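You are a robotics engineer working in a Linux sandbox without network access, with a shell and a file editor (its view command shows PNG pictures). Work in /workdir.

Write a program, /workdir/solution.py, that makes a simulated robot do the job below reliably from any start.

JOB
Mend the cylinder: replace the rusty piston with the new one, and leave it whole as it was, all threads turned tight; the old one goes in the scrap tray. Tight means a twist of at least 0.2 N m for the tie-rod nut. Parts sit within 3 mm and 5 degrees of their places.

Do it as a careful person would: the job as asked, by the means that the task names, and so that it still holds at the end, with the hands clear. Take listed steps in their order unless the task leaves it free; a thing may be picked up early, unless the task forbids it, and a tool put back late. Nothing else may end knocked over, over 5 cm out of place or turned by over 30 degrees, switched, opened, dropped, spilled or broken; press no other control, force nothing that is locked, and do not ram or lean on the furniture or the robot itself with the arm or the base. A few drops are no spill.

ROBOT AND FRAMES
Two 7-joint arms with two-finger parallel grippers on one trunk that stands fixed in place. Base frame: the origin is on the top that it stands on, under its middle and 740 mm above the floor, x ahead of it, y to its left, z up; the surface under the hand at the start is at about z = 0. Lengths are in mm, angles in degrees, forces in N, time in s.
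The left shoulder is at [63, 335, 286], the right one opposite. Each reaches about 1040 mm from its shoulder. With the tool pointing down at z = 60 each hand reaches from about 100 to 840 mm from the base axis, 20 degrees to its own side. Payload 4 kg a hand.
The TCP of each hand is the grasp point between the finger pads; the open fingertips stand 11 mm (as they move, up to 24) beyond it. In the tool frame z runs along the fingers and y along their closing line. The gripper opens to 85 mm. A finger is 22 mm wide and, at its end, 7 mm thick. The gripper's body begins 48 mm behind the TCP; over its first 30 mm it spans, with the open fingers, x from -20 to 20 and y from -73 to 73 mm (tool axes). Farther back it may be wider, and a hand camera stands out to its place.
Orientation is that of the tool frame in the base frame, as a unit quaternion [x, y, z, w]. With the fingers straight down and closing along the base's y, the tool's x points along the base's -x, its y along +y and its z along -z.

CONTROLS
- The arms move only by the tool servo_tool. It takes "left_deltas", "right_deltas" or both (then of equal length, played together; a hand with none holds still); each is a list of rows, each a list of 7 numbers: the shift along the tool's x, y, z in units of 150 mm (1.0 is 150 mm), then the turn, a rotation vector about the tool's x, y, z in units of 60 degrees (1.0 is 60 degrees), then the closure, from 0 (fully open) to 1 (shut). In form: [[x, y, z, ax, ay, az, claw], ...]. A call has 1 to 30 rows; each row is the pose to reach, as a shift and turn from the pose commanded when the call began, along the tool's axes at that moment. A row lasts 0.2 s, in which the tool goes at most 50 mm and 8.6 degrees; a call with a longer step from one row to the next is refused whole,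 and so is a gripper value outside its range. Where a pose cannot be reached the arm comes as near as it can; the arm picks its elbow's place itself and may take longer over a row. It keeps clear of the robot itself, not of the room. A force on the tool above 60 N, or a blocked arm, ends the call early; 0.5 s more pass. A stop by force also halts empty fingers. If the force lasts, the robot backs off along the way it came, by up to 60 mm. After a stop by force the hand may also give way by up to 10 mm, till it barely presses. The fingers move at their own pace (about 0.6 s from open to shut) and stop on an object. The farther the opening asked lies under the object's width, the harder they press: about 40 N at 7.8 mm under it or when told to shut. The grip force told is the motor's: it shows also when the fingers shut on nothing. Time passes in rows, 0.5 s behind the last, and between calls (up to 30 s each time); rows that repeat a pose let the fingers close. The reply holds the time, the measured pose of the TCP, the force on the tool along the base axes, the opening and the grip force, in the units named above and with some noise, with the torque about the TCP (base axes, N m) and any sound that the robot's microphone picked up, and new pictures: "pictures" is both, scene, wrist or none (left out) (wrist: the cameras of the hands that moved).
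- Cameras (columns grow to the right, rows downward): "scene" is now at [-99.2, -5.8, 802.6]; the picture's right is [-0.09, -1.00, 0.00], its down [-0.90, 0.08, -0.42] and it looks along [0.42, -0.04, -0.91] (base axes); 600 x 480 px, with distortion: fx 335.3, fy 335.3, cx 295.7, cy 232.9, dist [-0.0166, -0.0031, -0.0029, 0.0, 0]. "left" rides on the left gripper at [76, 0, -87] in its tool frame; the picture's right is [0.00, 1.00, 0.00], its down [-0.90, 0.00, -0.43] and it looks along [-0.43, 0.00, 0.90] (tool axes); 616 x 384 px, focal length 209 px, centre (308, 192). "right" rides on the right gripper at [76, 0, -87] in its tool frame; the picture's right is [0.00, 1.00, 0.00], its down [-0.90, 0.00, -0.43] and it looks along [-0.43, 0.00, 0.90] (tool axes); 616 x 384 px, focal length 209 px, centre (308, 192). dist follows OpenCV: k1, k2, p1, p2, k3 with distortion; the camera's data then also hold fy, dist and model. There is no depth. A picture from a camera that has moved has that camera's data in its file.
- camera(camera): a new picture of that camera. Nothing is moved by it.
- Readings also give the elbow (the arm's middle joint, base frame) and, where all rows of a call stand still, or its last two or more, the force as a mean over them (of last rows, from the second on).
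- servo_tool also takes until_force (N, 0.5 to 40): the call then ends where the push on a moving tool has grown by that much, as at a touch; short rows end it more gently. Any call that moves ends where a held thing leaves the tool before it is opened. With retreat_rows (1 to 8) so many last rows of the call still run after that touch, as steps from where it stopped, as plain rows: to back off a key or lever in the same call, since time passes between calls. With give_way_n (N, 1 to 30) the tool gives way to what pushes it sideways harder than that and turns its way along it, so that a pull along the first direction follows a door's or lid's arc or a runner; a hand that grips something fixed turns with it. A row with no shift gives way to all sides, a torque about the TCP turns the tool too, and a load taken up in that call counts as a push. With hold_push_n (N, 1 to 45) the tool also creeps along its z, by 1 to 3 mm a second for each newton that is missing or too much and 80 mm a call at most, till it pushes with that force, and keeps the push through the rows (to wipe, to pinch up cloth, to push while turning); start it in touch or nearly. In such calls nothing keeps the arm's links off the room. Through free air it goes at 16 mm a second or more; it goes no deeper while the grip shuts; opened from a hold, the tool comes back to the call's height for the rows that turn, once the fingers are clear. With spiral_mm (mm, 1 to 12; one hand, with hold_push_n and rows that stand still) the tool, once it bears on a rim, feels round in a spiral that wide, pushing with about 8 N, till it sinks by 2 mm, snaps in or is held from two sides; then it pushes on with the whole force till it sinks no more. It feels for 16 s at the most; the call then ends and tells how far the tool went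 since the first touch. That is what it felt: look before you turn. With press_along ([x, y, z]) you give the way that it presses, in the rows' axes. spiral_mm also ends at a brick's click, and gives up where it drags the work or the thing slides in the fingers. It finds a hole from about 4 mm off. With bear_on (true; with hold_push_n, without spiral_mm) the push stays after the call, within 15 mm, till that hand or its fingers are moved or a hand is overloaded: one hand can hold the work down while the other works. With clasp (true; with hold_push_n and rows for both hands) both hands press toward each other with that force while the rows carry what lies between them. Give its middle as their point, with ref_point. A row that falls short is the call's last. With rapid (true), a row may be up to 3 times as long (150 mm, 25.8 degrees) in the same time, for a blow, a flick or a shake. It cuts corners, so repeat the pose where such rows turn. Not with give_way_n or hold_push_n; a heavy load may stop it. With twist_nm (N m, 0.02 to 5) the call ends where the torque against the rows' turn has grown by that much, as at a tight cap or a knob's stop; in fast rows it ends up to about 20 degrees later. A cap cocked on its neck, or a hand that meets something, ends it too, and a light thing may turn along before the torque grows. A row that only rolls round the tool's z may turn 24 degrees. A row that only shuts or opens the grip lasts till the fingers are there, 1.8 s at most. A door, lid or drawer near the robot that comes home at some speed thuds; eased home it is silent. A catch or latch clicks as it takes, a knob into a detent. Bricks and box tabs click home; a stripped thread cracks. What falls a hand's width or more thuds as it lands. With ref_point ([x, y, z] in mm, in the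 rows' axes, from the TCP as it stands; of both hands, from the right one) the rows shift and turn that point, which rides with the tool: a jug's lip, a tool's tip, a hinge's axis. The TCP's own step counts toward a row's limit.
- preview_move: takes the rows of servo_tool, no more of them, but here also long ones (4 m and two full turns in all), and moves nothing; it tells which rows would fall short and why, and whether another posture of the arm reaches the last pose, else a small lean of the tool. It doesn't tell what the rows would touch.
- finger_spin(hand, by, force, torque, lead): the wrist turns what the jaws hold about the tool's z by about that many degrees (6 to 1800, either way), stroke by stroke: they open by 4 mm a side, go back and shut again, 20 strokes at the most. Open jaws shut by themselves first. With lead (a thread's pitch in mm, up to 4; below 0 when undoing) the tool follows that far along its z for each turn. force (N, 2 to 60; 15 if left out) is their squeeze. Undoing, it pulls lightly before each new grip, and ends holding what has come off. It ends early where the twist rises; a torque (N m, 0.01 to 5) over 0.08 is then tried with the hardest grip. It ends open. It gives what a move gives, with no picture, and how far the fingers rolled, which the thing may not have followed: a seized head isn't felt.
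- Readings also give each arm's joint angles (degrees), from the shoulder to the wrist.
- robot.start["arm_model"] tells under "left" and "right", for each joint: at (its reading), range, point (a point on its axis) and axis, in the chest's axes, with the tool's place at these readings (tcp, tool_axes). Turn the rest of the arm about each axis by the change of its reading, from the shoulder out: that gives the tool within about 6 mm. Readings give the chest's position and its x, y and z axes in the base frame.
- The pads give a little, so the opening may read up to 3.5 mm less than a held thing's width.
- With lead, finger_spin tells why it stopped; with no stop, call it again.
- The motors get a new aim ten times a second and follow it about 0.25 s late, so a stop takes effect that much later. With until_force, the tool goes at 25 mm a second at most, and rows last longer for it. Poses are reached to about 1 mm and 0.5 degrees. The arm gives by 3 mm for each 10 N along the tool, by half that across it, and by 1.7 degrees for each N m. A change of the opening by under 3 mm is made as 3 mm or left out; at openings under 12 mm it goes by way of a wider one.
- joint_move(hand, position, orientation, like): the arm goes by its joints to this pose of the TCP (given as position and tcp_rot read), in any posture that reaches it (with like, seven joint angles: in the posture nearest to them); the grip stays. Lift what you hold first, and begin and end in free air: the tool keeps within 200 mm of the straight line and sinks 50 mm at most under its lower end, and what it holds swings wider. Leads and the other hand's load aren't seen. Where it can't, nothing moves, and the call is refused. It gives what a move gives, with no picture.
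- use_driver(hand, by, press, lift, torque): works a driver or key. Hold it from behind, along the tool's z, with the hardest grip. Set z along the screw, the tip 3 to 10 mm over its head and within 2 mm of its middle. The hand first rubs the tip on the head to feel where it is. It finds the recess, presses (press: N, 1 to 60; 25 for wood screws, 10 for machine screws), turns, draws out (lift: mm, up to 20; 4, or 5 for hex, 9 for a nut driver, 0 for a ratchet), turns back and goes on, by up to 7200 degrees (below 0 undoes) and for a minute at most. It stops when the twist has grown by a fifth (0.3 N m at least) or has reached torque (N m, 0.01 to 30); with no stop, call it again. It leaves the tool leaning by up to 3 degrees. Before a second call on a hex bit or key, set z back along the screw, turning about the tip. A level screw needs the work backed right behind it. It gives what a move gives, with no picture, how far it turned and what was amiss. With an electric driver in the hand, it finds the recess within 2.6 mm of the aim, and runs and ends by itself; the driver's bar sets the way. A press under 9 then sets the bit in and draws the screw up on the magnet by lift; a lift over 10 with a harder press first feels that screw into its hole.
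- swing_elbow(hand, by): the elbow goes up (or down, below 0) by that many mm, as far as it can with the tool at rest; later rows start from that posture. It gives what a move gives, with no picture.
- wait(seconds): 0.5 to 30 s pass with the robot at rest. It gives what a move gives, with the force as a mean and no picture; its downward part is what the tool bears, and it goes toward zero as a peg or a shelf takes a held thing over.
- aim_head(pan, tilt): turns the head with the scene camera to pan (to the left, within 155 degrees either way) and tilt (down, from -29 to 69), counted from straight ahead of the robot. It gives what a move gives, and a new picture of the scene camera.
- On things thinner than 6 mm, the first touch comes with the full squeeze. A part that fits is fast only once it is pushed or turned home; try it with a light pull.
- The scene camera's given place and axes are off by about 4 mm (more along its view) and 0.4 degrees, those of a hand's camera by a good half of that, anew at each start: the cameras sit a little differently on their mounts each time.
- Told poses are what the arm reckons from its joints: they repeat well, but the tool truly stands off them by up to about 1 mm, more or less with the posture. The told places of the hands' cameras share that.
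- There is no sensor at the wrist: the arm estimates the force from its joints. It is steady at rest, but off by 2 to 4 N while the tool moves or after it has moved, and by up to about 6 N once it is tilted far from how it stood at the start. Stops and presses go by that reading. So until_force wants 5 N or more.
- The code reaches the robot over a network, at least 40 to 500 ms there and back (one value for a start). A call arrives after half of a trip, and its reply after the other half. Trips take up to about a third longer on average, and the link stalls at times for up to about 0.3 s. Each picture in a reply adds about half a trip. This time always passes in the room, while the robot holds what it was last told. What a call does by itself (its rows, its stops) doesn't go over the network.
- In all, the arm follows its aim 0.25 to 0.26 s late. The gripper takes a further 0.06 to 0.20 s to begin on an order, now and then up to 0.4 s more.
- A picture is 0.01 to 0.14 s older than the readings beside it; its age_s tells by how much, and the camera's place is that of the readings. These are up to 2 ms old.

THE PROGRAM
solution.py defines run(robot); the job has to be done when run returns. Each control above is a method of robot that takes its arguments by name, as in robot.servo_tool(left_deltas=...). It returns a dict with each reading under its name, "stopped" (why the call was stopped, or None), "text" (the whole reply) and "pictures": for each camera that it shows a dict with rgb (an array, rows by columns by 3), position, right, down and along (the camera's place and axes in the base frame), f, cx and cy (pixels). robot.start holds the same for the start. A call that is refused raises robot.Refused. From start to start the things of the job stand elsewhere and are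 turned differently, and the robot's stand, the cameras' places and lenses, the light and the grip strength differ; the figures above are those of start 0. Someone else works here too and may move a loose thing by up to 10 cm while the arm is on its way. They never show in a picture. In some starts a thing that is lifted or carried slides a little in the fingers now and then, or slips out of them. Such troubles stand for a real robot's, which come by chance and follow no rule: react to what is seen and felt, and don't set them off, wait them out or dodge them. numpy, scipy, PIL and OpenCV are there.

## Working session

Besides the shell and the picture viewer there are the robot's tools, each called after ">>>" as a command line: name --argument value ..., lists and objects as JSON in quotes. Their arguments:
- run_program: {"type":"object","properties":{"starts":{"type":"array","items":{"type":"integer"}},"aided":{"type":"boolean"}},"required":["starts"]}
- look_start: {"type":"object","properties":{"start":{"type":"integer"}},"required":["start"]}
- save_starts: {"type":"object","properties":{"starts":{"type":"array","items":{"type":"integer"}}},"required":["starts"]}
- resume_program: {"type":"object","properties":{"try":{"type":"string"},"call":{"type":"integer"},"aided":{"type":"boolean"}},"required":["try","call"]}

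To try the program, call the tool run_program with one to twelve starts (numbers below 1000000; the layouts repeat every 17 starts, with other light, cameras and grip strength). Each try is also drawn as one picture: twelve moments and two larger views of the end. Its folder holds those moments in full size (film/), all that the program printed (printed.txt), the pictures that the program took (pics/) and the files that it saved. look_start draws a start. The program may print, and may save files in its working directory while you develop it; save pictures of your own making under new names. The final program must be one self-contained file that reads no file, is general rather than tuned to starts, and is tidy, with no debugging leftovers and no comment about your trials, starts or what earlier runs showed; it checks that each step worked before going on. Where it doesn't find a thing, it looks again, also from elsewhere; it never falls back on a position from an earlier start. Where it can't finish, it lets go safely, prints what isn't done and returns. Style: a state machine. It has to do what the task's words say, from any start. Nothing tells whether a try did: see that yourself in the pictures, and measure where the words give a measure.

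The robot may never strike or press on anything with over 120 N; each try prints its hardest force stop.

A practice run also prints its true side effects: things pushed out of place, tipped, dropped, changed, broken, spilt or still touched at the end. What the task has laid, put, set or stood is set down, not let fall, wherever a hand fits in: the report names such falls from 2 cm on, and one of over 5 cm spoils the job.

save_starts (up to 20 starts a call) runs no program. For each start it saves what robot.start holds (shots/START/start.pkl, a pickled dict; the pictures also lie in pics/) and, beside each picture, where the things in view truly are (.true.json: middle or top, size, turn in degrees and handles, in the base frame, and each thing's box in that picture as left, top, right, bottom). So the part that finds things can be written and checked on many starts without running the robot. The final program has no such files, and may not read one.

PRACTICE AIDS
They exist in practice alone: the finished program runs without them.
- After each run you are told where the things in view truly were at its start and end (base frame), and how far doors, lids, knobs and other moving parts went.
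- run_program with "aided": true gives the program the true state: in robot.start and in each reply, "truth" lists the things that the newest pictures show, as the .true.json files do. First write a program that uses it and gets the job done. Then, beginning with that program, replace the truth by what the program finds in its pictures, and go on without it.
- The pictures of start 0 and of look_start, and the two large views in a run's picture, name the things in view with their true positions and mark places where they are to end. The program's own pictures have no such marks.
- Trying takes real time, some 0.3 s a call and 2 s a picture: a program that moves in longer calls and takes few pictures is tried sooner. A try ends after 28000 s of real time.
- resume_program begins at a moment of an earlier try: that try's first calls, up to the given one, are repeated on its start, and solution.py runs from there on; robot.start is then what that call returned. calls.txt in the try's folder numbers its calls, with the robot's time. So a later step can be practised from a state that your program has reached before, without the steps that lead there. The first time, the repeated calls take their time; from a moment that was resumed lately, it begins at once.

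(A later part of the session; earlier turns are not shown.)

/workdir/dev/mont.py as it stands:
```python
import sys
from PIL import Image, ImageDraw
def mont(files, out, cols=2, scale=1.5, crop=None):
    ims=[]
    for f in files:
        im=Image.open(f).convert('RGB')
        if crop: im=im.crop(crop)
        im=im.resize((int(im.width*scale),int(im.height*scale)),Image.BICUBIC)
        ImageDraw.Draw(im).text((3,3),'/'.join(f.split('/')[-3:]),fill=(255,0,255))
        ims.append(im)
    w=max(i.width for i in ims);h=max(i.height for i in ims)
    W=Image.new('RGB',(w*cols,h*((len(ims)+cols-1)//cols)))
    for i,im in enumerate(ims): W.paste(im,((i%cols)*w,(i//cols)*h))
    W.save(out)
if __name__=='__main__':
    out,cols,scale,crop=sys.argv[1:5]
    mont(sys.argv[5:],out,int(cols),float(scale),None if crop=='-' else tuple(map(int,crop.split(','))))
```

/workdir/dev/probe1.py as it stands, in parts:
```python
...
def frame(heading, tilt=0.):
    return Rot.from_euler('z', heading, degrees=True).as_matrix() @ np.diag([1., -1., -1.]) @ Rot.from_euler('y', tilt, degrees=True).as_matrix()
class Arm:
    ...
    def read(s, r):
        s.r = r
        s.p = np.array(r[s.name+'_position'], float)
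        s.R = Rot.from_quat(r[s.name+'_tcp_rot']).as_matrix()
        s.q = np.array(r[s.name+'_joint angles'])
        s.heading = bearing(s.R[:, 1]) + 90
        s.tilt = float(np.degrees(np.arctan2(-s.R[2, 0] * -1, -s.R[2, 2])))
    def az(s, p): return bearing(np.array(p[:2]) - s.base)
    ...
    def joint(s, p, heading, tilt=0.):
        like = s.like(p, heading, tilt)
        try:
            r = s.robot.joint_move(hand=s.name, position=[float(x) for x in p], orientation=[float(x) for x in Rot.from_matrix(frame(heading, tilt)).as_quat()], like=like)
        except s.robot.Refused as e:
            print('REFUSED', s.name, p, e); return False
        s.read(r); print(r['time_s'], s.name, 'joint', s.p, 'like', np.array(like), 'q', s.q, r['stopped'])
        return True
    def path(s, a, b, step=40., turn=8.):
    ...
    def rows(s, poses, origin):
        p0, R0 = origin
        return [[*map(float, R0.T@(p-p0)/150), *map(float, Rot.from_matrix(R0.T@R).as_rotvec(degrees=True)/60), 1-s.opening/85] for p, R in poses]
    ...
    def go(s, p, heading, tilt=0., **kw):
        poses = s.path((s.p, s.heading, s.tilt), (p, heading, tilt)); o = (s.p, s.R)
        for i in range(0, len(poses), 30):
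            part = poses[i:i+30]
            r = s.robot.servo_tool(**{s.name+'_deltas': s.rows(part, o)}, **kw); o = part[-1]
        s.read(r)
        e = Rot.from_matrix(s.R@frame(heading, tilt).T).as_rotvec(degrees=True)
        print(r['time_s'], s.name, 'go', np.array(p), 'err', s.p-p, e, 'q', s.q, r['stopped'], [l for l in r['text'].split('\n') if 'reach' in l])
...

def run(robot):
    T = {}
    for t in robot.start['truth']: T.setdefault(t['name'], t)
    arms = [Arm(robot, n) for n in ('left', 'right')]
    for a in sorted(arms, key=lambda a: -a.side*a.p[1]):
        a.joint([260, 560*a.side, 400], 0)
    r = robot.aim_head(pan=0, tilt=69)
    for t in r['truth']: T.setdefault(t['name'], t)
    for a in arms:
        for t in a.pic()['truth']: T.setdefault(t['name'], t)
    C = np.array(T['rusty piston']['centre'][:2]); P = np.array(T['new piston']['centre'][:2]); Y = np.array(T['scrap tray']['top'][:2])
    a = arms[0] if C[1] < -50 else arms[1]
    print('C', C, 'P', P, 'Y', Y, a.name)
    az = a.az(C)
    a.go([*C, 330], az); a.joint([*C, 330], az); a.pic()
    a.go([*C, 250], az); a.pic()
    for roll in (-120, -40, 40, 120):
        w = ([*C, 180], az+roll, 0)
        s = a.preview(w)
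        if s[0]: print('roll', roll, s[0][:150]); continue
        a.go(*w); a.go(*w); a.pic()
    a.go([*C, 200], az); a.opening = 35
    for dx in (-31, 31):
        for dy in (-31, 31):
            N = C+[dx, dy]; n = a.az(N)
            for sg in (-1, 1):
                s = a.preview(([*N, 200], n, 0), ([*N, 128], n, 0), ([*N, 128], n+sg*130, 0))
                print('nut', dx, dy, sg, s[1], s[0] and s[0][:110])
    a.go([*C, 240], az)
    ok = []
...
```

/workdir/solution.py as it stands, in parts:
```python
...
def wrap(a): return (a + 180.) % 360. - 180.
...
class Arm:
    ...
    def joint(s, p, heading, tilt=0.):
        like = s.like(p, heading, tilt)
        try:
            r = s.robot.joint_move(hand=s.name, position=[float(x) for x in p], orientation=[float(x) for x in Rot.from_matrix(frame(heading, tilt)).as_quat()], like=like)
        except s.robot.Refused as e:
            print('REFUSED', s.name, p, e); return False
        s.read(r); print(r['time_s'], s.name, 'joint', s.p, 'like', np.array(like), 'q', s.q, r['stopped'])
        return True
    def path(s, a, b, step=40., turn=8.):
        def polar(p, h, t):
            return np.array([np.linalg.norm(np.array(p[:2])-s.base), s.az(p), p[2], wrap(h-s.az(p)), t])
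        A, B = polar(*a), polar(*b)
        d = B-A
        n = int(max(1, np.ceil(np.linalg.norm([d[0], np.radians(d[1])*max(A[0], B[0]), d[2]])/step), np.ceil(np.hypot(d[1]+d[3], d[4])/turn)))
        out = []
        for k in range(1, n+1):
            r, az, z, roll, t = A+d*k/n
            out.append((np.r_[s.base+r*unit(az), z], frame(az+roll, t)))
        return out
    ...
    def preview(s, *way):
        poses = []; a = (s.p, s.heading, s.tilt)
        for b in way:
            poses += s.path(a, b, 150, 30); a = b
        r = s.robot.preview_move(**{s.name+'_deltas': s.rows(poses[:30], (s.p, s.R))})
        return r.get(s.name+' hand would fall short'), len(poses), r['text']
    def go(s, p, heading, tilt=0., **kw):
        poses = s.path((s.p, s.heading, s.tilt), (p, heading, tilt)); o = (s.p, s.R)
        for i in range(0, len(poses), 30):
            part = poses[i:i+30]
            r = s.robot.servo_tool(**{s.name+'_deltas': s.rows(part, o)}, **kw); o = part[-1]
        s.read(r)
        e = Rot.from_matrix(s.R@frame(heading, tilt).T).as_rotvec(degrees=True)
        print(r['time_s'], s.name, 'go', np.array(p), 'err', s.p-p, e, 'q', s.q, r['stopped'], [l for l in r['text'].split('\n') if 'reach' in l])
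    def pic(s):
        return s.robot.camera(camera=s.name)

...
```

>>> run_program --starts '[19,28]' --aided true

```text
start 19: the program ran to its end; ended at 47 s after 59 calls; force stops 0; side effects: none; picture: runs/011_start19/film.png
truly, at the start (base frame, mm): new piston middle [171.0, 392.0, 50.0], turned 16.0 degrees; cylinder head middle [153.0, 211.0, 92.0], turned 90.0 degrees; tie-rod nut middle [177.0, 180.0, 108.0], turned 90.0 degrees; tie-rod nut middle [177.0, 242.0, 108.0], turned 90.0 degrees; tie-rod nut middle [115.0, 180.0, 108.0], turned 90.0 degrees; tie-rod nut middle [115.0, 242.0, 108.0], turned 90.0 degrees; rusty piston middle [146.0, 211.0, 80.0], turned 90.0 degrees; scrap tray top [183.0, -94.0, 4.0], turned 54.0 degrees; scrap tray middle [183.0, -94.0, 15.0], turned 54.0 degrees
truly, at the end (base frame, mm): new piston middle [171.0, 392.0, 50.0], turned 16.0 degrees; cylinder head middle [153.0, 211.0, 92.0], turned 90.0 degrees; tie-rod nut middle [177.0, 180.0, 108.0], turned 90.0 degrees; tie-rod nut middle [177.0, 242.0, 108.0], turned 90.0 degrees; tie-rod nut middle [115.0, 180.0, 108.0], turned 90.0 degrees; tie-rod nut middle [115.0, 242.0, 108.0], turned 90.0 degrees; rusty piston middle [146.0, 211.0, 80.0], turned 90.0 degrees; scrap tray top [183.0, -94.0, 4.0], turned 54.0 degrees; scrap tray middle [183.0, -94.0, 15.0], turned 54.0 degrees; stock carton middle [-199.0, -106.0, 45.0], turned 89.0 degrees
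1.7 55.3  1.1 91.1 -0.3] None
29.1 right go [146. 211. 250.] err [-0.3  0.9 -1.2] [ 0.1 -0.1 -0.3] q [79.7 35.2 -2.3 68.1  1.5 76.7 -1.2] None []
32.9 right go [146. 211. 180.] err [0.1 0.3 0.1] [ 0.4  0.1 -0.1] q [  95.    39.3   25.7   76.7  -17.5   67.6 -106.8] None []
33.7 right go [146. 211. 180.] err [0.5 0.6 0.2] [-0.1 -0.1  0.1] q [  94.9   39.6   25.7   75.9  -17.3   68.4 -106.9] None []
36.5 right go [146. 211. 180.] err [0.  0.1 0. ] [0.3 0.2 0.3] q [ 84.   38.    6.1  76.   -4.4  66.  -36.3] None []
37.3 right go [146. 211. 180.] err [-0.5 -1.1  0.3] [-0.2 -0.2 -0.4] q [ 84.6  38.1   6.5  75.8  -4.1  66.5 -37.3] None []
roll 40 row 3 (row 3: the arm would meet the other arm; short by 0.0 mm and 22.0 degrees; no clear posture reaches the last pose from here; it does with the t
roll 120 row 3, 4, 5, 6 (row 3: the arm would meet the other arm; short by 0.0 mm and 22.0 degrees; another posture of the arm reaches the last pose)
39.4 right go [146. 211. 200.] err [0.2 0.5 0.1] [ 0.2 -0.   0. ] q [78.5 37.3 -4.2 73.5  2.7 69.2 -1.8] None []
nut -31 -31 -1 7 None
nut -31 -31 1 7 None
nut -31 31 -1 7 row 1, 2, 3, 4, 5, 6, 7 (row 1: the arm would meet the other arm; short by 19.0 mm and 2.0 degrees; no clear p
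nut -31 31 1 7 row 1, 2, 3, 4, 5, 6, 7 (row 1: the arm would meet the other arm; short by 19.0 mm and 2.0 degrees; no clear p
nut 31 -31 -1 7 None
nut 31 -31 1 7 None
nut 31 31 -1 7 None
nut 31 31 1 7 row 4, 5, 6, 7 (row 4: the arm would meet the other arm; short by 0.0 mm and 25.0 degrees; another posture of 
41.5 right go [146. 211. 240.] err [ 0.  -0.1  0.6] [-0.1 -0.1  0.3] q [78.5 35.6 -4.5 69.   2.8 75.6 -1.5] None []
piston 0 0 3 row 1, 2, 3 (row 1: the arm would meet the other arm; short by 59.0 mm and 0.0 degrees; no clear posture reach
piston 15 0 3 row 1, 2, 3 (row 1: the arm would meet the other arm; short by 56.0 mm and 5.0 degrees; no clear posture reach
piston -15 0 3 row 1, 2, 3 (row 1: the arm would meet the other arm; short by 62.0 mm and 5.0 degrees; no clear posture reach
piston 25 0 3 row 1, 2, 3 (row 1: the arm would meet the other arm; short by 51.0 mm and 7.0 degrees; no clear posture reach
piston -25 0 3 row 1, 2, 3 (row 1: the arm would meet the other arm; short by 65.0 mm and 8.0 degrees; no clear posture reach
piston ok [] dist [np.float64(127.1416532848303), np.float64(730.4827171124584)]
tray None
46.5 right go [183. -94. 240.] err [-0.7 -0.5  0.1] [-0.2  0.3 -0.1] q [ 62.7  -0.8   0.7 120.7  -0.3  60.3   0.5] None []

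start 28: the program ran to its end; ended at 53 s after 70 calls; force stops 0; side effects: none; picture: runs/011_start28/film.png
truly, at the start (base frame, mm): new piston middle [96.0, -223.0, 50.0], turned -8.0 degrees; cylinder head middle [247.0, -111.0, 92.0], turned -90.0 degrees; tie-rod nut middle [223.0, -80.0, 108.0], turned -90.0 degrees; tie-rod nut middle [223.0, -142.0, 108.0], turned -90.0 degrees; tie-rod nut middle [285.0, -80.0, 108.0], turned -90.0 degrees; tie-rod nut middle [285.0, -142.0, 108.0], turned -90.0 degrees; rusty piston middle [254.0, -111.0, 80.0], turned -90.0 degrees; scrap tray top [227.0, 234.0, 4.0], turned -105.0 degrees; black solenoid middle [369.0, -371.0, 16.0], turned -93.0 degrees; cylinder leaflet middle [501.0, -111.0, 133.0], turned -89.0 degrees; stock carton middle [599.0, -428.0, 50.0], turned -89.0 degrees; green solenoid middle [389.0, -491.0, 16.0], turned -99.0 degrees; stock carton middle [599.0, 206.0, 45.0], turned -91.0 degrees; stock carton middle [599.0, -608.0, 65.0], turned -90.0 degrees
truly, at the end (base frame, mm): new piston middle [96.0, -223.0, 50.0], turned -8.0 degrees; cylinder head middle [247.0, -111.0, 92.0], turned -90.0 degrees; tie-rod nut middle [223.0, -80.0, 108.0], turned -90.0 degrees; tie-rod nut middle [223.0, -142.0, 108.0], turned -90.0 degrees; tie-rod nut middle [285.0, -80.0, 108.0], turned -90.0 degrees; tie-rod nut middle [285.0, -142.0, 108.0], turned -90.0 degrees; rusty piston middle [254.0, -111.0, 80.0], turned -90.0 degrees; scrap tray top [227.0, 234.0, 4.0], turned -105.0 degrees; scrap tray middle [227.0, 234.0, 15.0], turned -105.0 degrees; green solenoid middle [389.0, -491.0, 16.0], turned -99.0 degrees; stock carton middle [599.0, 206.0, 45.0], turned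 -91.0 degrees; stock carton middle [599.0, 386.0, 60.0], turned -89.0 degrees; black solenoid middle [369.0, -371.0, 16.0], turned -93.0 degrees
1] [-0.1  0.3  0.2] q [ 47.   33.8 -30.2  89.7  18.2  61.5 104.3] None []
27.4 left go [ 254. -111.  180.] err [ 0.2 -0.3  0.3] [ 0.1 -0.2  0.2] q [60.5 30.7 -9.  90.1  5.6 59.7 35. ] None []
28.2 left go [ 254. -111.  180.] err [0.1 0.  0. ] [ 0.1 -0.3 -0. ] q [60.5 30.7 -9.  90.2  5.7 59.6 35.1] None []
31.0 left go [ 254. -111.  180.] err [-0.4  0.3 -0.4] [-0.3  0.4  0.1] q [ 72.   30.1   9.4  90.9  -6.1  59.4 -34.6] None []
31.8 left go [ 254. -111.  180.] err [-0.2  0.1 -0.3] [ 0.3 -0.2 -0.5] q [ 72.5  30.3   9.6  90.6  -5.4  59.8 -34.7] None []
34.6 left go [ 254. -111.  180.] err [0.4 0.2 0.2] [-0.2 -0.2  0.2] q [  85.5   31.8   30.3   91.5  -17.6   61.3 -104.5] None []
35.4 left go [ 254. -111.  180.] err [0.2 0.2 0.5] [-0.1  0.5 -0. ] q [  85.    31.9   30.    91.2  -17.9   61.8 -104. ] None []
39.1 left go [ 254. -111.  200.] err [ 0.1 -0.7  0.4] [ 0.1 -0.1 -0.2] q [66.9 28.8  1.1 88.5 -0.5 62.6  0.8] None []
nut -31 -31 -1 7 None
nut -31 -31 1 7 None
nut -31 31 -1 7 None
nut -31 31 1 7 None
nut 31 -31 -1 7 None
nut 31 -31 1 7 None
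nut 31 31 -1 7 None
nut 31 31 1 7 None
40.7 left go [ 254. -111.  240.] err [-0.3 -0.2 -0.4] [ 0.  -0.2  0.2] q [66.8 26.6  1.  84.4 -0.4 69.   0.2] None []
piston 0 0 3 row 2, 3 (row 2: the arm would meet the other arm; short by 33.0 mm and 3.0 degrees; no clear posture reaches 
piston 15 0 3 row 2, 3 (row 2: the arm would meet the other arm; short by 17.0 mm and 2.0 degrees; no clear posture reaches 
piston -15 0 3 row 2, 3 (row 2: the arm would meet the other arm; short by 47.0 mm and 6.0 degrees; no clear posture reaches 
piston -25 0 3 row 2, 3 (row 2: the arm would meet the other arm; short by 57.0 mm and 9.0 degrees; no clear posture reaches 
piston ok [(0, 120), (-15, 120), (25, 0), (25, -60), (25, 60), (-25, 120)] dist [np.float64(554.1705513648303), np.float64(112.89375536317321)]
45.0 left go [  96. -223.  200.] err [0.4 0.2 0. ] [ 0.  -0.1 -0. ] q [  98.7   38.9   23.4   72.8  -15.1   71.3 -108.9] None []
46.0 left go [  96. -223.  150.] err [-0.6  0.5  0.5] [ 0.   0.  -0.3] q [  98.3   41.7   22.2   77.2  -16.2   64.2 -107.7] None []
47.1 left go [  96. -223.  200.] err [ 0.6  0.2 -0.4] [ 0.  -0.1  0.2] q [  98.4   38.9   22.9   72.8  -14.9   71.2 -109.3] None []
50.2 left go [ 254. -111.  240.] err [-0.8  0.1 -0.9] [-0.3  0.   0.1] q [66.5 26.4  0.7 84.8 -0.5 68.6  0.5] None []
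tray None
53.0 left go [227. 234. 240.] err [0.3 0.1 0.7] [ 0.1  0.1 -0.1] q [ 47.2 -12.3  14.  129.9   3.4  62.2  -5. ] None []
```

```bash
cd /workdir; head -12 runs/011_start19/printed.txt | cut -c1-220; cat runs/011_start19/calls.txt | cut -c1-100 | sed -n 1,24p
python - <<'E'
s=open('dev/probe1.py').read()
s=s[:s.index('def run(robot)')]
open('dev/plib.py','w').write(s)
open('solution.py','w').write(s+'''
def run(robot):
    L, a = [Arm(robot, n) for n in ('left', 'right')]
    L.joint([260, 560, 400], 0); a.joint([260, -560, 400], 0)
    C = np.array([146., 211]); N = np.array([115., 242]); az = a.az(C)
    a.go([*C, 330], az); a.opening = 33
    a.go([180, 150, 200], az)
    for k in range(5):
        r = robot.servo_tool(right_deltas=[[0,0,0,0,0,0,1-33/85]]); a.read(r); print('still', a.p, a.q)
    for k in range(8):
        a.go([180, 150, 200], az)
    for park in ([260, 560, 400], [60, 620, 400], [400, 330, 450], [60, 900, 450]):
        L.joint(park, L.az(park))
        for tilt in (0, 12, -12, 24, -24, 36):
            line = ''
            for roll in range(-180, 181, 20):
                h = a.az(N)+roll
                poses = a.path((a.p, a.heading, a.tilt), (a.p, a.az(a.p)+np.clip(roll, -179, 179), tilt), 150, 30) + [(np.r_[N, 128], frame(h, tilt))]
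                t = robot.preview_move(right_deltas=a.rows(poses, (a.p, a.R))).get('right hand would fall short')
                line += '#' if not t else ('+' if 'another posture' in t else '.')
            print('tilt %3d' % tilt, line)
''')
E
```

```text
10.1 left joint [260. 560. 400.] like [-49.   -1.3   0.   90.8   0.   90.5  49. ] q [-32.   -1.9  16.5  91.3   0.6  90.5  48.7] None
15.1 right joint [ 260.  -560.   399.7] like [-49.   -1.3   0.   90.8   0.   90.5  49. ] q [-35.6  -1.7  13.3  91.2   0.3  90.5  49. ] None
C [146. 211.] P [171. 392.] Y [183. -94.] right
25.0 right go [146. 211. 330.] err [ 1.2 -0.2 -0.8] [-0.4  0.1 -0.3] q [ 68.3  36.6 -27.6  54.5  15.9  92.4  -9.8] None []
27.8 right joint [145.8 210.5 330.4] like [81.  33.7  0.  55.6  0.  90.6  0. ] q [80.1 33.9 -1.7 55.3  1.1 91.1 -0.3] None
29.1 right go [146. 211. 250.] err [-0.3  0.9 -1.2] [ 0.1 -0.1 -0.3] q [79.7 35.2 -2.3 68.1  1.5 76.7 -1.2] None []
32.9 right go [146. 211. 180.] err [0.1 0.3 0.1] [ 0.4  0.1 -0.1] q [  95.    39.3   25.7   76.7  -17.5   67.6 -106.8] None []
33.7 right go [146. 211. 180.] err [0.5 0.6 0.2] [-0.1 -0.1  0.1] q [  94.9   39.6   25.7   75.9  -17.3   68.4 -106.9] None []
36.5 right go [146. 211. 180.] err [0.  0.1 0. ] [0.3 0.2 0.3] q [ 84.   38.    6.1  76.   -4.4  66.  -36.3] None []
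37.3 right go [146. 211. 180.] err [-0.5 -1.1  0.3] [-0.2 -0.2 -0.4] q [ 84.6  38.1   6.5  75.8  -4.1  66.5 -37.3] None []
roll 40 row 3 (row 3: the arm would meet the other arm; short by 0.0 mm and 22.0 degrees; no clear posture reaches the last pose from here; it does with the t
roll 120 row 3, 4, 5, 6 (row 3: the arm would meet the other arm; short by 0.0 mm and 22.0 degrees; another posture of the arm reaches the last pose)
1 10.1 s joint_move
2 15.1 s joint_move
3 16.4 s aim_head
4 16.5 s camera
5 16.6 s camera
6 24.0 s servo_tool
7 25.0 s servo_tool
8 27.8 s joint_move
9 27.9 s camera
10 29.1 s servo_tool
11 29.2 s camera
12 29.3 s preview_move
13 32.9 s servo_tool
14 33.7 s servo_tool
15 33.8 s camera
16 33.9 s preview_move
17 36.5 s servo_tool
18 37.3 s servo_tool
19 37.4 s camera
20 37.5 s preview_move
21 37.6 s preview_move
22 39.4 s servo_tool
23 39.5 s preview_move
24 39.6 s preview_move
```

>>> run_program --starts '[19]' --aided true

```text
start 19: the program ran to its end; ended at 88 s after 478 calls; force stops 0; side effects: none; picture: runs/012_start19/film.png
truly, at the start (base frame, mm): new piston middle [171.0, 392.0, 50.0], turned 16.0 degrees; cylinder head middle [153.0, 211.0, 92.0], turned 90.0 degrees; tie-rod nut middle [177.0, 180.0, 108.0], turned 90.0 degrees; tie-rod nut middle [177.0, 242.0, 108.0], turned 90.0 degrees; tie-rod nut middle [115.0, 180.0, 108.0], turned 90.0 degrees; tie-rod nut middle [115.0, 242.0, 108.0], turned 90.0 degrees; rusty piston middle [146.0, 211.0, 80.0], turned 90.0 degrees; scrap tray top [183.0, -94.0, 4.0], turned 54.0 degrees; scrap tray middle [183.0, -94.0, 15.0], turned 54.0 degrees
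truly, at the end (base frame, mm): new piston middle [171.0, 392.0, 50.0], turned 16.0 degrees; cylinder head middle [153.0, 211.0, 92.0], turned 90.0 degrees; tie-rod nut middle [177.0, 180.0, 108.0], turned 90.0 degrees; tie-rod nut middle [177.0, 242.0, 108.0], turned 90.0 degrees; tie-rod nut middle [115.0, 180.0, 108.0], turned 90.0 degrees; tie-rod nut middle [115.0, 242.0, 108.0], turned 90.0 degrees; rusty piston middle [146.0, 211.0, 80.0], turned 90.0 degrees; scrap tray top [183.0, -94.0, 4.0], turned 54.0 degrees; scrap tray middle [183.0, -94.0, 15.0], turned 54.0 degrees; cylinder leaflet middle [-159.0, 215.0, 133.0], turned 89.0 degrees; black solenoid middle [31.0, 471.0, 16.0], turned 87.0 degrees
 -29.2  85.4  17.4  65.4  -9.4] None []
still [180.3 149.7 199.3] [ 57.9  33.8 -29.3  85.2  17.3  65.5  -9.4]
still [180.3 149.7 199.4] [ 57.9  33.8 -29.3  85.2  17.3  65.5  -9.4]
still [180.3 149.7 199.4] [ 57.9  33.8 -29.3  85.2  17.3  65.5  -9.4]
still [180.3 149.7 199.4] [ 57.9  33.8 -29.3  85.2  17.3  65.5  -9.4]
still [180.3 149.7 199.4] [ 57.9  33.8 -29.3  85.2  17.3  65.5  -9.4]
28.9 right go [180 150 200] err [0.  0.9 0.2] [ 0.1  0.1 -0.1] q [ 58.   33.8 -29.3  84.9  17.3  65.7  -9.4] None []
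29.7 right go [180 150 200] err [ 0.2 -0.4  0.1] [0.  0.2 0.4] q [ 57.8  33.7 -29.4  85.2  17.4  65.6  -8.9] None []
30.7 right go [180 150 200] err [ 0.3 -0.4  0.1] [ 0.2 -0.4 -0.2] q [ 58.2  33.5 -29.1  85.4  17.6  65.4  -9.8] None []
31.4 right go [180 150 200] err [0.  0.6 0. ] [-0.1  0.2 -0.2] q [ 57.9  33.9 -29.3  84.9  17.2  65.8  -9.3] None []
32.2 right go [180 150 200] err [ 0.  -0.7 -0.4] [ 0.1 -0.2  0.3] q [ 58.1  33.6 -29.2  85.4  17.6  65.4  -9.3] None []
33.0 right go [180 150 200] err [-0.1  0.7 -0.1] [-0.1  0.2 -0.3] q [ 57.9  33.9 -29.3  84.9  17.2  65.8  -9.3] None []
33.8 right go [180 150 200] err [-0.5  0.  -0.1] [ 0.1 -0.2  0.1] q [ 58.1  33.7 -29.2  85.2  17.5  65.6  -9.4] None []
34.6 right go [180 150 200] err [0.  0.1 0.2] [-0.1  0.2  0.3] q [ 57.8  33.9 -29.4  84.9  17.2  65.8  -8.9] None []
37.8 left joint [260.  560.4 399.7] like [-49.   -1.3   0.   90.8   0.   90.5  -0. ] q [-33.   -1.8  16.   91.2   0.2  90.5   0.1] None
tilt   0 ...................
tilt  12 ...................
tilt -12 ######...........##
tilt  24 ........##...##....
tilt -24 ######...........##
tilt  36 .......#########...
51.9 left joint [ 59.9 620.  400. ] like [-90.   -3.3   0.   92.7   0.   90.6  -0. ] q [-82.5  -3.4   7.2  92.8   0.5  90.8  -0.3] None
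tilt   0 ....#..............
tilt  12 ...................
tilt -12 ######...........##
tilt  24 .......########....
tilt -24 ######..........###
tilt  36 .......#########...
67.0 left joint [400.1 329.8 449.9] like [-0.   4.2  0.  76.   0.  99.8 -0. ] q [ -4.3   4.4  -4.8  75.7   0.6 100.   -0.4] None
tilt   0 ...................
tilt  12 ...................
tilt -12 ######...........##
tilt  24 ........##...##....
tilt -24 ######...........##
tilt  36 .......#########...
REFUSED left [60, 900, 450] it found no way there; nothing moved
tilt   0 ...................
tilt  12 ...................
tilt -12 ######...........##
tilt  24 ........##...##....
tilt -24 ######...........##
tilt  36 .......#########...
```

```bash
cd /workdir; cat $(ls -d runs/* | tail -1)/printed.txt | cut -c1-200
```

```text
10.2 left joint [260.3 560.1 399.7] like [-49.   -1.3   0.   90.8   0.   90.5  49. ] q [-32.2  -1.8  16.6  91.2   0.4  90.5  48.5] None
15.1 right joint [ 259.8 -559.8  399.8] like [-49.   -1.3   0.   90.8   0.   90.5  49. ] q [-35.6  -1.6  13.4  91.1   0.2  90.7  48.8] None
22.7 right go [146. 211. 330.] err [-3.6 -1.1 -4.3] [-0.5  0.   0.3] q [ 68.5  36.5 -28.1  55.4  16.2  91.9 -10.1] None []
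24.2 right go [180 150 200] err [ 0.4 -0.7 -0.4] [ 0.1 -0.1 -0.2] q [ 57.9  33.6 -29.2  85.4  17.4  65.4  -9.4] None []
still [180.3 149.7 199.3] [ 57.9  33.8 -29.3  85.2  17.3  65.5  -9.4]
still [180.3 149.7 199.4] [ 57.9  33.8 -29.3  85.2  17.3  65.5  -9.4]
still [180.3 149.7 199.4] [ 57.9  33.8 -29.3  85.2  17.3  65.5  -9.4]
still [180.3 149.7 199.4] [ 57.9  33.8 -29.3  85.2  17.3  65.5  -9.4]
still [180.3 149.7 199.4] [ 57.9  33.8 -29.3  85.2  17.3  65.5  -9.4]
28.9 right go [180 150 200] err [0.  0.9 0.2] [ 0.1  0.1 -0.1] q [ 58.   33.8 -29.3  84.9  17.3  65.7  -9.4] None []
29.7 right go [180 150 200] err [ 0.2 -0.4  0.1] [0.  0.2 0.4] q [ 57.8  33.7 -29.4  85.2  17.4  65.6  -8.9] None []
30.7 right go [180 150 200] err [ 0.3 -0.4  0.1] [ 0.2 -0.4 -0.2] q [ 58.2  33.5 -29.1  85.4  17.6  65.4  -9.8] None []
31.4 right go [180 150 200] err [0.  0.6 0. ] [-0.1  0.2 -0.2] q [ 57.9  33.9 -29.3  84.9  17.2  65.8  -9.3] None []
32.2 right go [180 150 200] err [ 0.  -0.7 -0.4] [ 0.1 -0.2  0.3] q [ 58.1  33.6 -29.2  85.4  17.6  65.4  -9.3] None []
33.0 right go [180 150 200] err [-0.1  0.7 -0.1] [-0.1  0.2 -0.3] q [ 57.9  33.9 -29.3  84.9  17.2  65.8  -9.3] None []
33.8 right go [180 150 200] err [-0.5  0.  -0.1] [ 0.1 -0.2  0.1] q [ 58.1  33.7 -29.2  85.2  17.5  65.6  -9.4] None []
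34.6 right go [180 150 200] err [0.  0.1 0.2] [-0.1  0.2  0.3] q [ 57.8  33.9 -29.4  84.9  17.2  65.8  -8.9] None []
37.8 left joint [260.  560.4 399.7] like [-49.   -1.3   0.   90.8   0.   90.5  -0. ] q [-33.   -1.8  16.   91.2   0.2  90.5   0.1] None
tilt   0 ...................
tilt  12 ...................
tilt -12 ######...........##
tilt  24 ........##...##....
tilt -24 ######...........##
tilt  36 .......#########...
51.9 left joint [ 59.9 620.  400. ] like [-90.   -3.3   0.   92.7   0.   90.6  -0. ] q [-82.5  -3.4   7.2  92.8   0.5  90.8  -0.3] None
tilt   0 ....#..............
tilt  12 ...................
tilt -12 ######...........##
tilt  24 .......########....
tilt -24 ######..........###
tilt  36 .......#########...
67.0 left joint [400.1 329.8 449.9] like [-0.   4.2  0.  76.   0.  99.8 -0. ] q [ -4.3   4.4  -4.8  75.7   0.6 100.   -0.4] None
tilt   0 ...................
tilt  12 ...................
tilt -12 ######...........##
tilt  24 ........##...##....
tilt -24 ######...........##
tilt  36 .......#########...
REFUSED left [60, 900, 450] it found no way there; nothing moved
tilt   0 ...................
tilt  12 ...................
tilt -12 ######...........##
tilt  24 ........##...##....
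tilt -24 ######...........##
tilt  36 .......#########...
```

```bash
cd /workdir; ls runs/011_start19/pics runs/011_start28/pics | grep png | tr '\n' ' '; python dev/mont.py /tmp/m1.png 3 1.0 - runs/011_start19/pics/00{3_scene,4_left,5_right}.png runs/011_start28/pics/00{3_scene,4_left,5_right}.png $(ls runs/011_start28/pics/0[0-9][0-9]_left.png | tail -n +3 | sed -n '1p;7,8p')
```

```text
000_left.png 000_right.png 000_scene.png 004_scene.png 005_left.png 006_right.png 011_right.png 014_right.png 018_right.png 023_right.png 064_right.png 000_left.png 000_right.png 000_scene.png 005_scene.png 006_left.png 007_right.png 011_left.png 013_left.png 018_left.png 022_left.png 027_left.png 031_left.png 070_left.png 072_left.png 078_left.png Traceback (most recent call last):
  File "/workdir/dev/mont.py", line 17, in <module>
    mont(sys.argv[5:],out,int(cols),float(scale),None if crop=='-' else tuple(map(int,crop.split(','))))
    ~~~~^^^^^^^^^^^^^^^^^^^^^^^^^^^^^^^^^^^^^^^^^^^^^^^^^^^^^^^^^^^^^^^^^^^^^^^^^^^^^^^^^^^^^^^^^^^^^^^^
  File "/workdir/dev/mont.py", line 6, in mont
    im=Image.open(f).convert('RGB')
       ~~~~~~~~~~^^^
    fp = builtins.open(filename, "rb")
FileNotFoundError: [Errno 2] No such file or directory: 'runs/011_start19/pics/003_scene.png'
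```

View /tmp/m1.png

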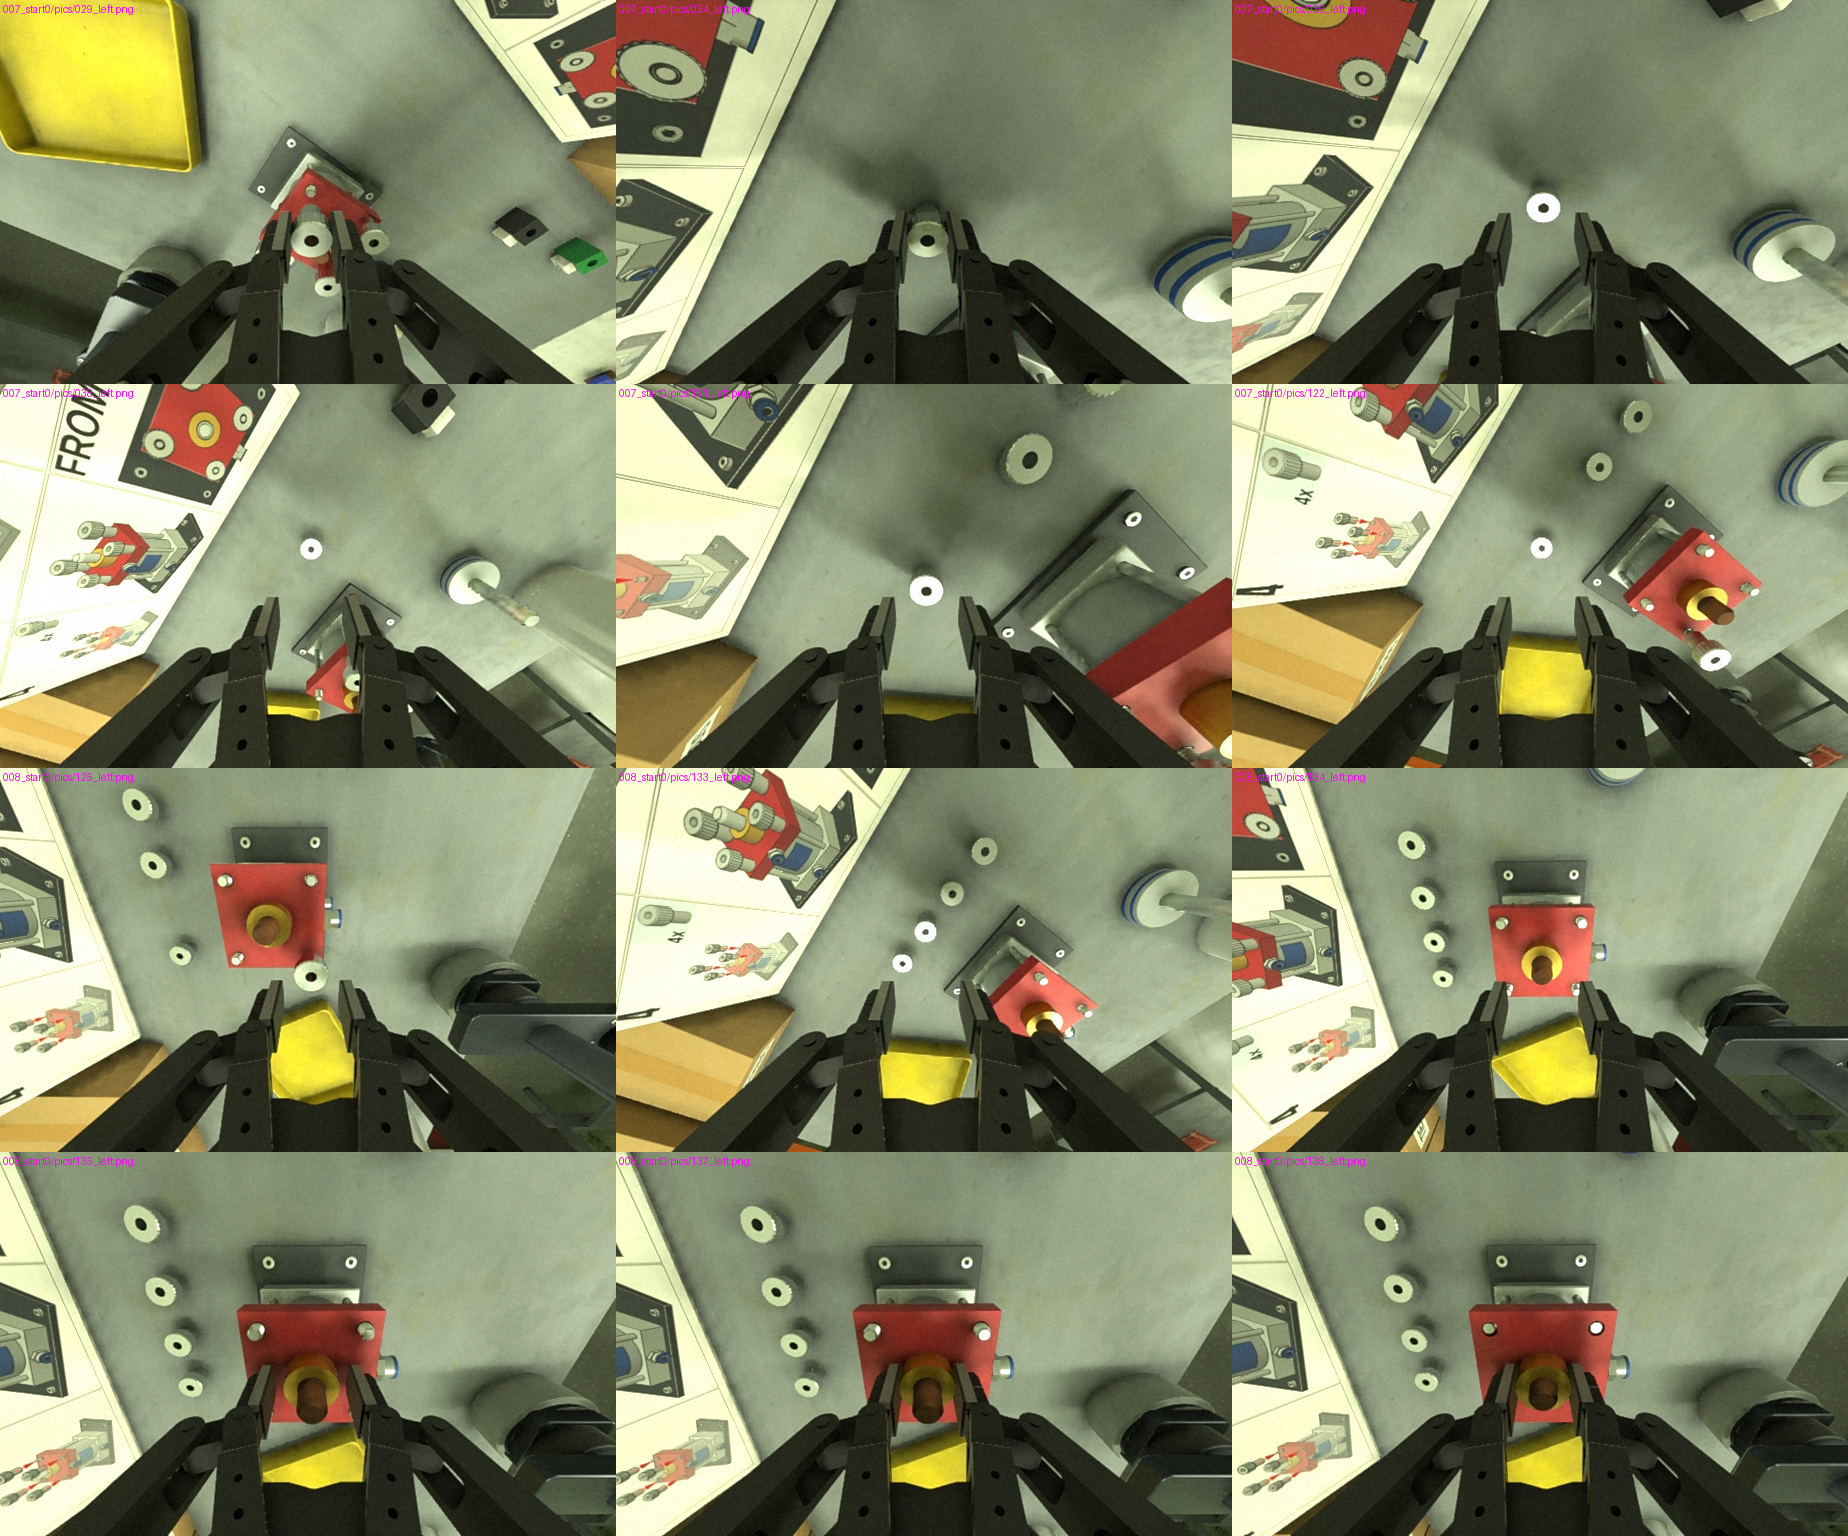

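```bash
cd /workdir; rm /tmp/m1.png; python dev/mont.py /tmp/m1.png 3 0.9 - runs/011_start19/pics/00{4_scene,5_left,6_right}.png runs/011_start28/pics/00{5_scene,6_left,7_right}.png runs/011_start28/pics/0{11,70,72}_left.png
```

```text
(no output)
```

View /tmp/m1.png

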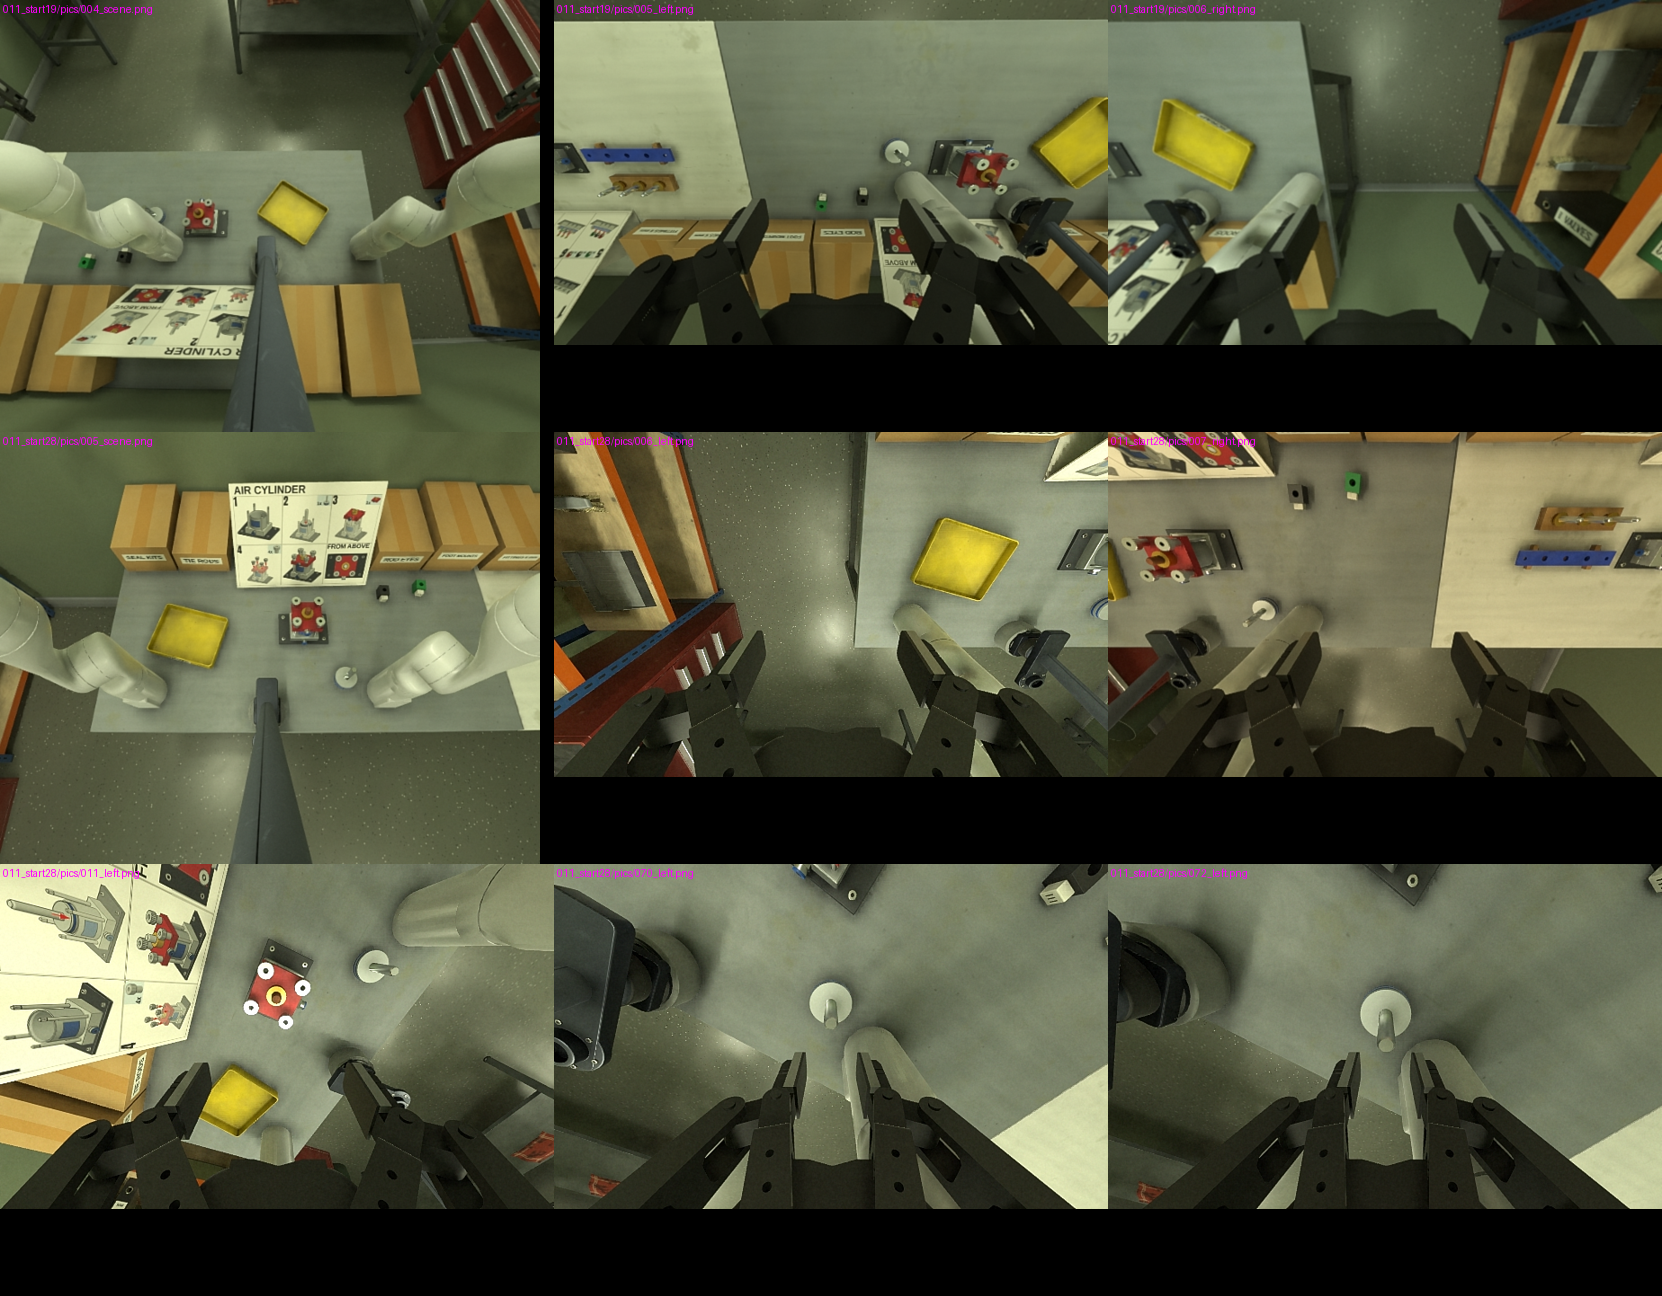

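```bash
cd /workdir; python - <<'E'
s=open('dev/plib.py').read()
s=s.replace("""        A, B = polar(*a), polar(*b)
""","""        A, B = polar(*a), polar(*b)
        if a[0] is s.p: A[3] = wrap(A[3]+s.side*s.q[6])-s.side*s.q[6]
""").replace("; print(r['time_s'], s.name, 'joint', s.p, 'like', np.array(like), 'q', s.q, r['stopped'])","").replace("        print(r['time_s'], s.name, 'go',","        if r['stopped'] or np.linalg.norm(s.p-p)>3: print(r['time_s'], s.name, 'go',")
open('dev/plib.py','w').write(s)
open('solution.py','w').write(s+'''
def run(robot):
    T = {}
    for t in robot.start['truth']: T.setdefault(t['name'], t)
    arms = [Arm(robot, n) for n in ('left', 'right')]
    for a in sorted(arms, key=lambda a: -a.side*a.p[1]):
        if a.p[2] < 380: a.go([*a.p[:2], 400], a.heading)
        a.go([280, 540*a.side, 400], 0)
        a.joint([280, 540*a.side, 400], 0)
    r = robot.aim_head(pan=0, tilt=69)
    for t in r['truth']: T.setdefault(t['name'], t)
    for a in arms:
        for t in a.pic()['truth']: T.setdefault(t['name'], t)
    C = np.array(T['rusty piston']['centre'][:2]); P = np.array(T['new piston']['centre'][:2]); Y = np.array(T['scrap tray']['top'][:2])
    json.dump(T, open('truth.json', 'w'))
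    a = arms[0] if C[1] < -50 else arms[1]
    az = a.az(C)
    a.go([*C, 330], az); a.joint([*C, 330], az); a.pic()
    a.go([*C, 250], az); a.pic()
    for roll in (-120, -40, 40, 120):
        w = ([*C, 180], az+roll, 0)
        if a.preview(w)[0]: continue
        a.go(*w); a.pic()
    a.go([*C, 240], az); a.opening = 45
    done = 0
    for tilt in (0, 15, -15, 25, -25):
        for roll in (0, -60, 60, -120, 120):
            h = a.az(P)+roll
            if not done and not a.preview(([*P, 240], h, tilt), ([*P, 96], h, tilt))[0]:
                done = 1; print(a.name, 'piston', tilt, roll)
                a.go([*P, 240], h, tilt); a.pic()
                a.go([*P, 150], h, tilt); a.pic()
                a.go([*P, 240], h, tilt)
                a.go([*C, 240], az)
    if not done: print('no piston')
    s = a.preview(([*Y, 240], a.az(Y), 0), ([*Y, 100], a.az(Y), 0)); print('tray', s[0] and s[0][:80])
    if not s[0]:
        a.go([*Y, 240], a.az(Y)); a.pic()
''')
E
```

```text
(no output)
```

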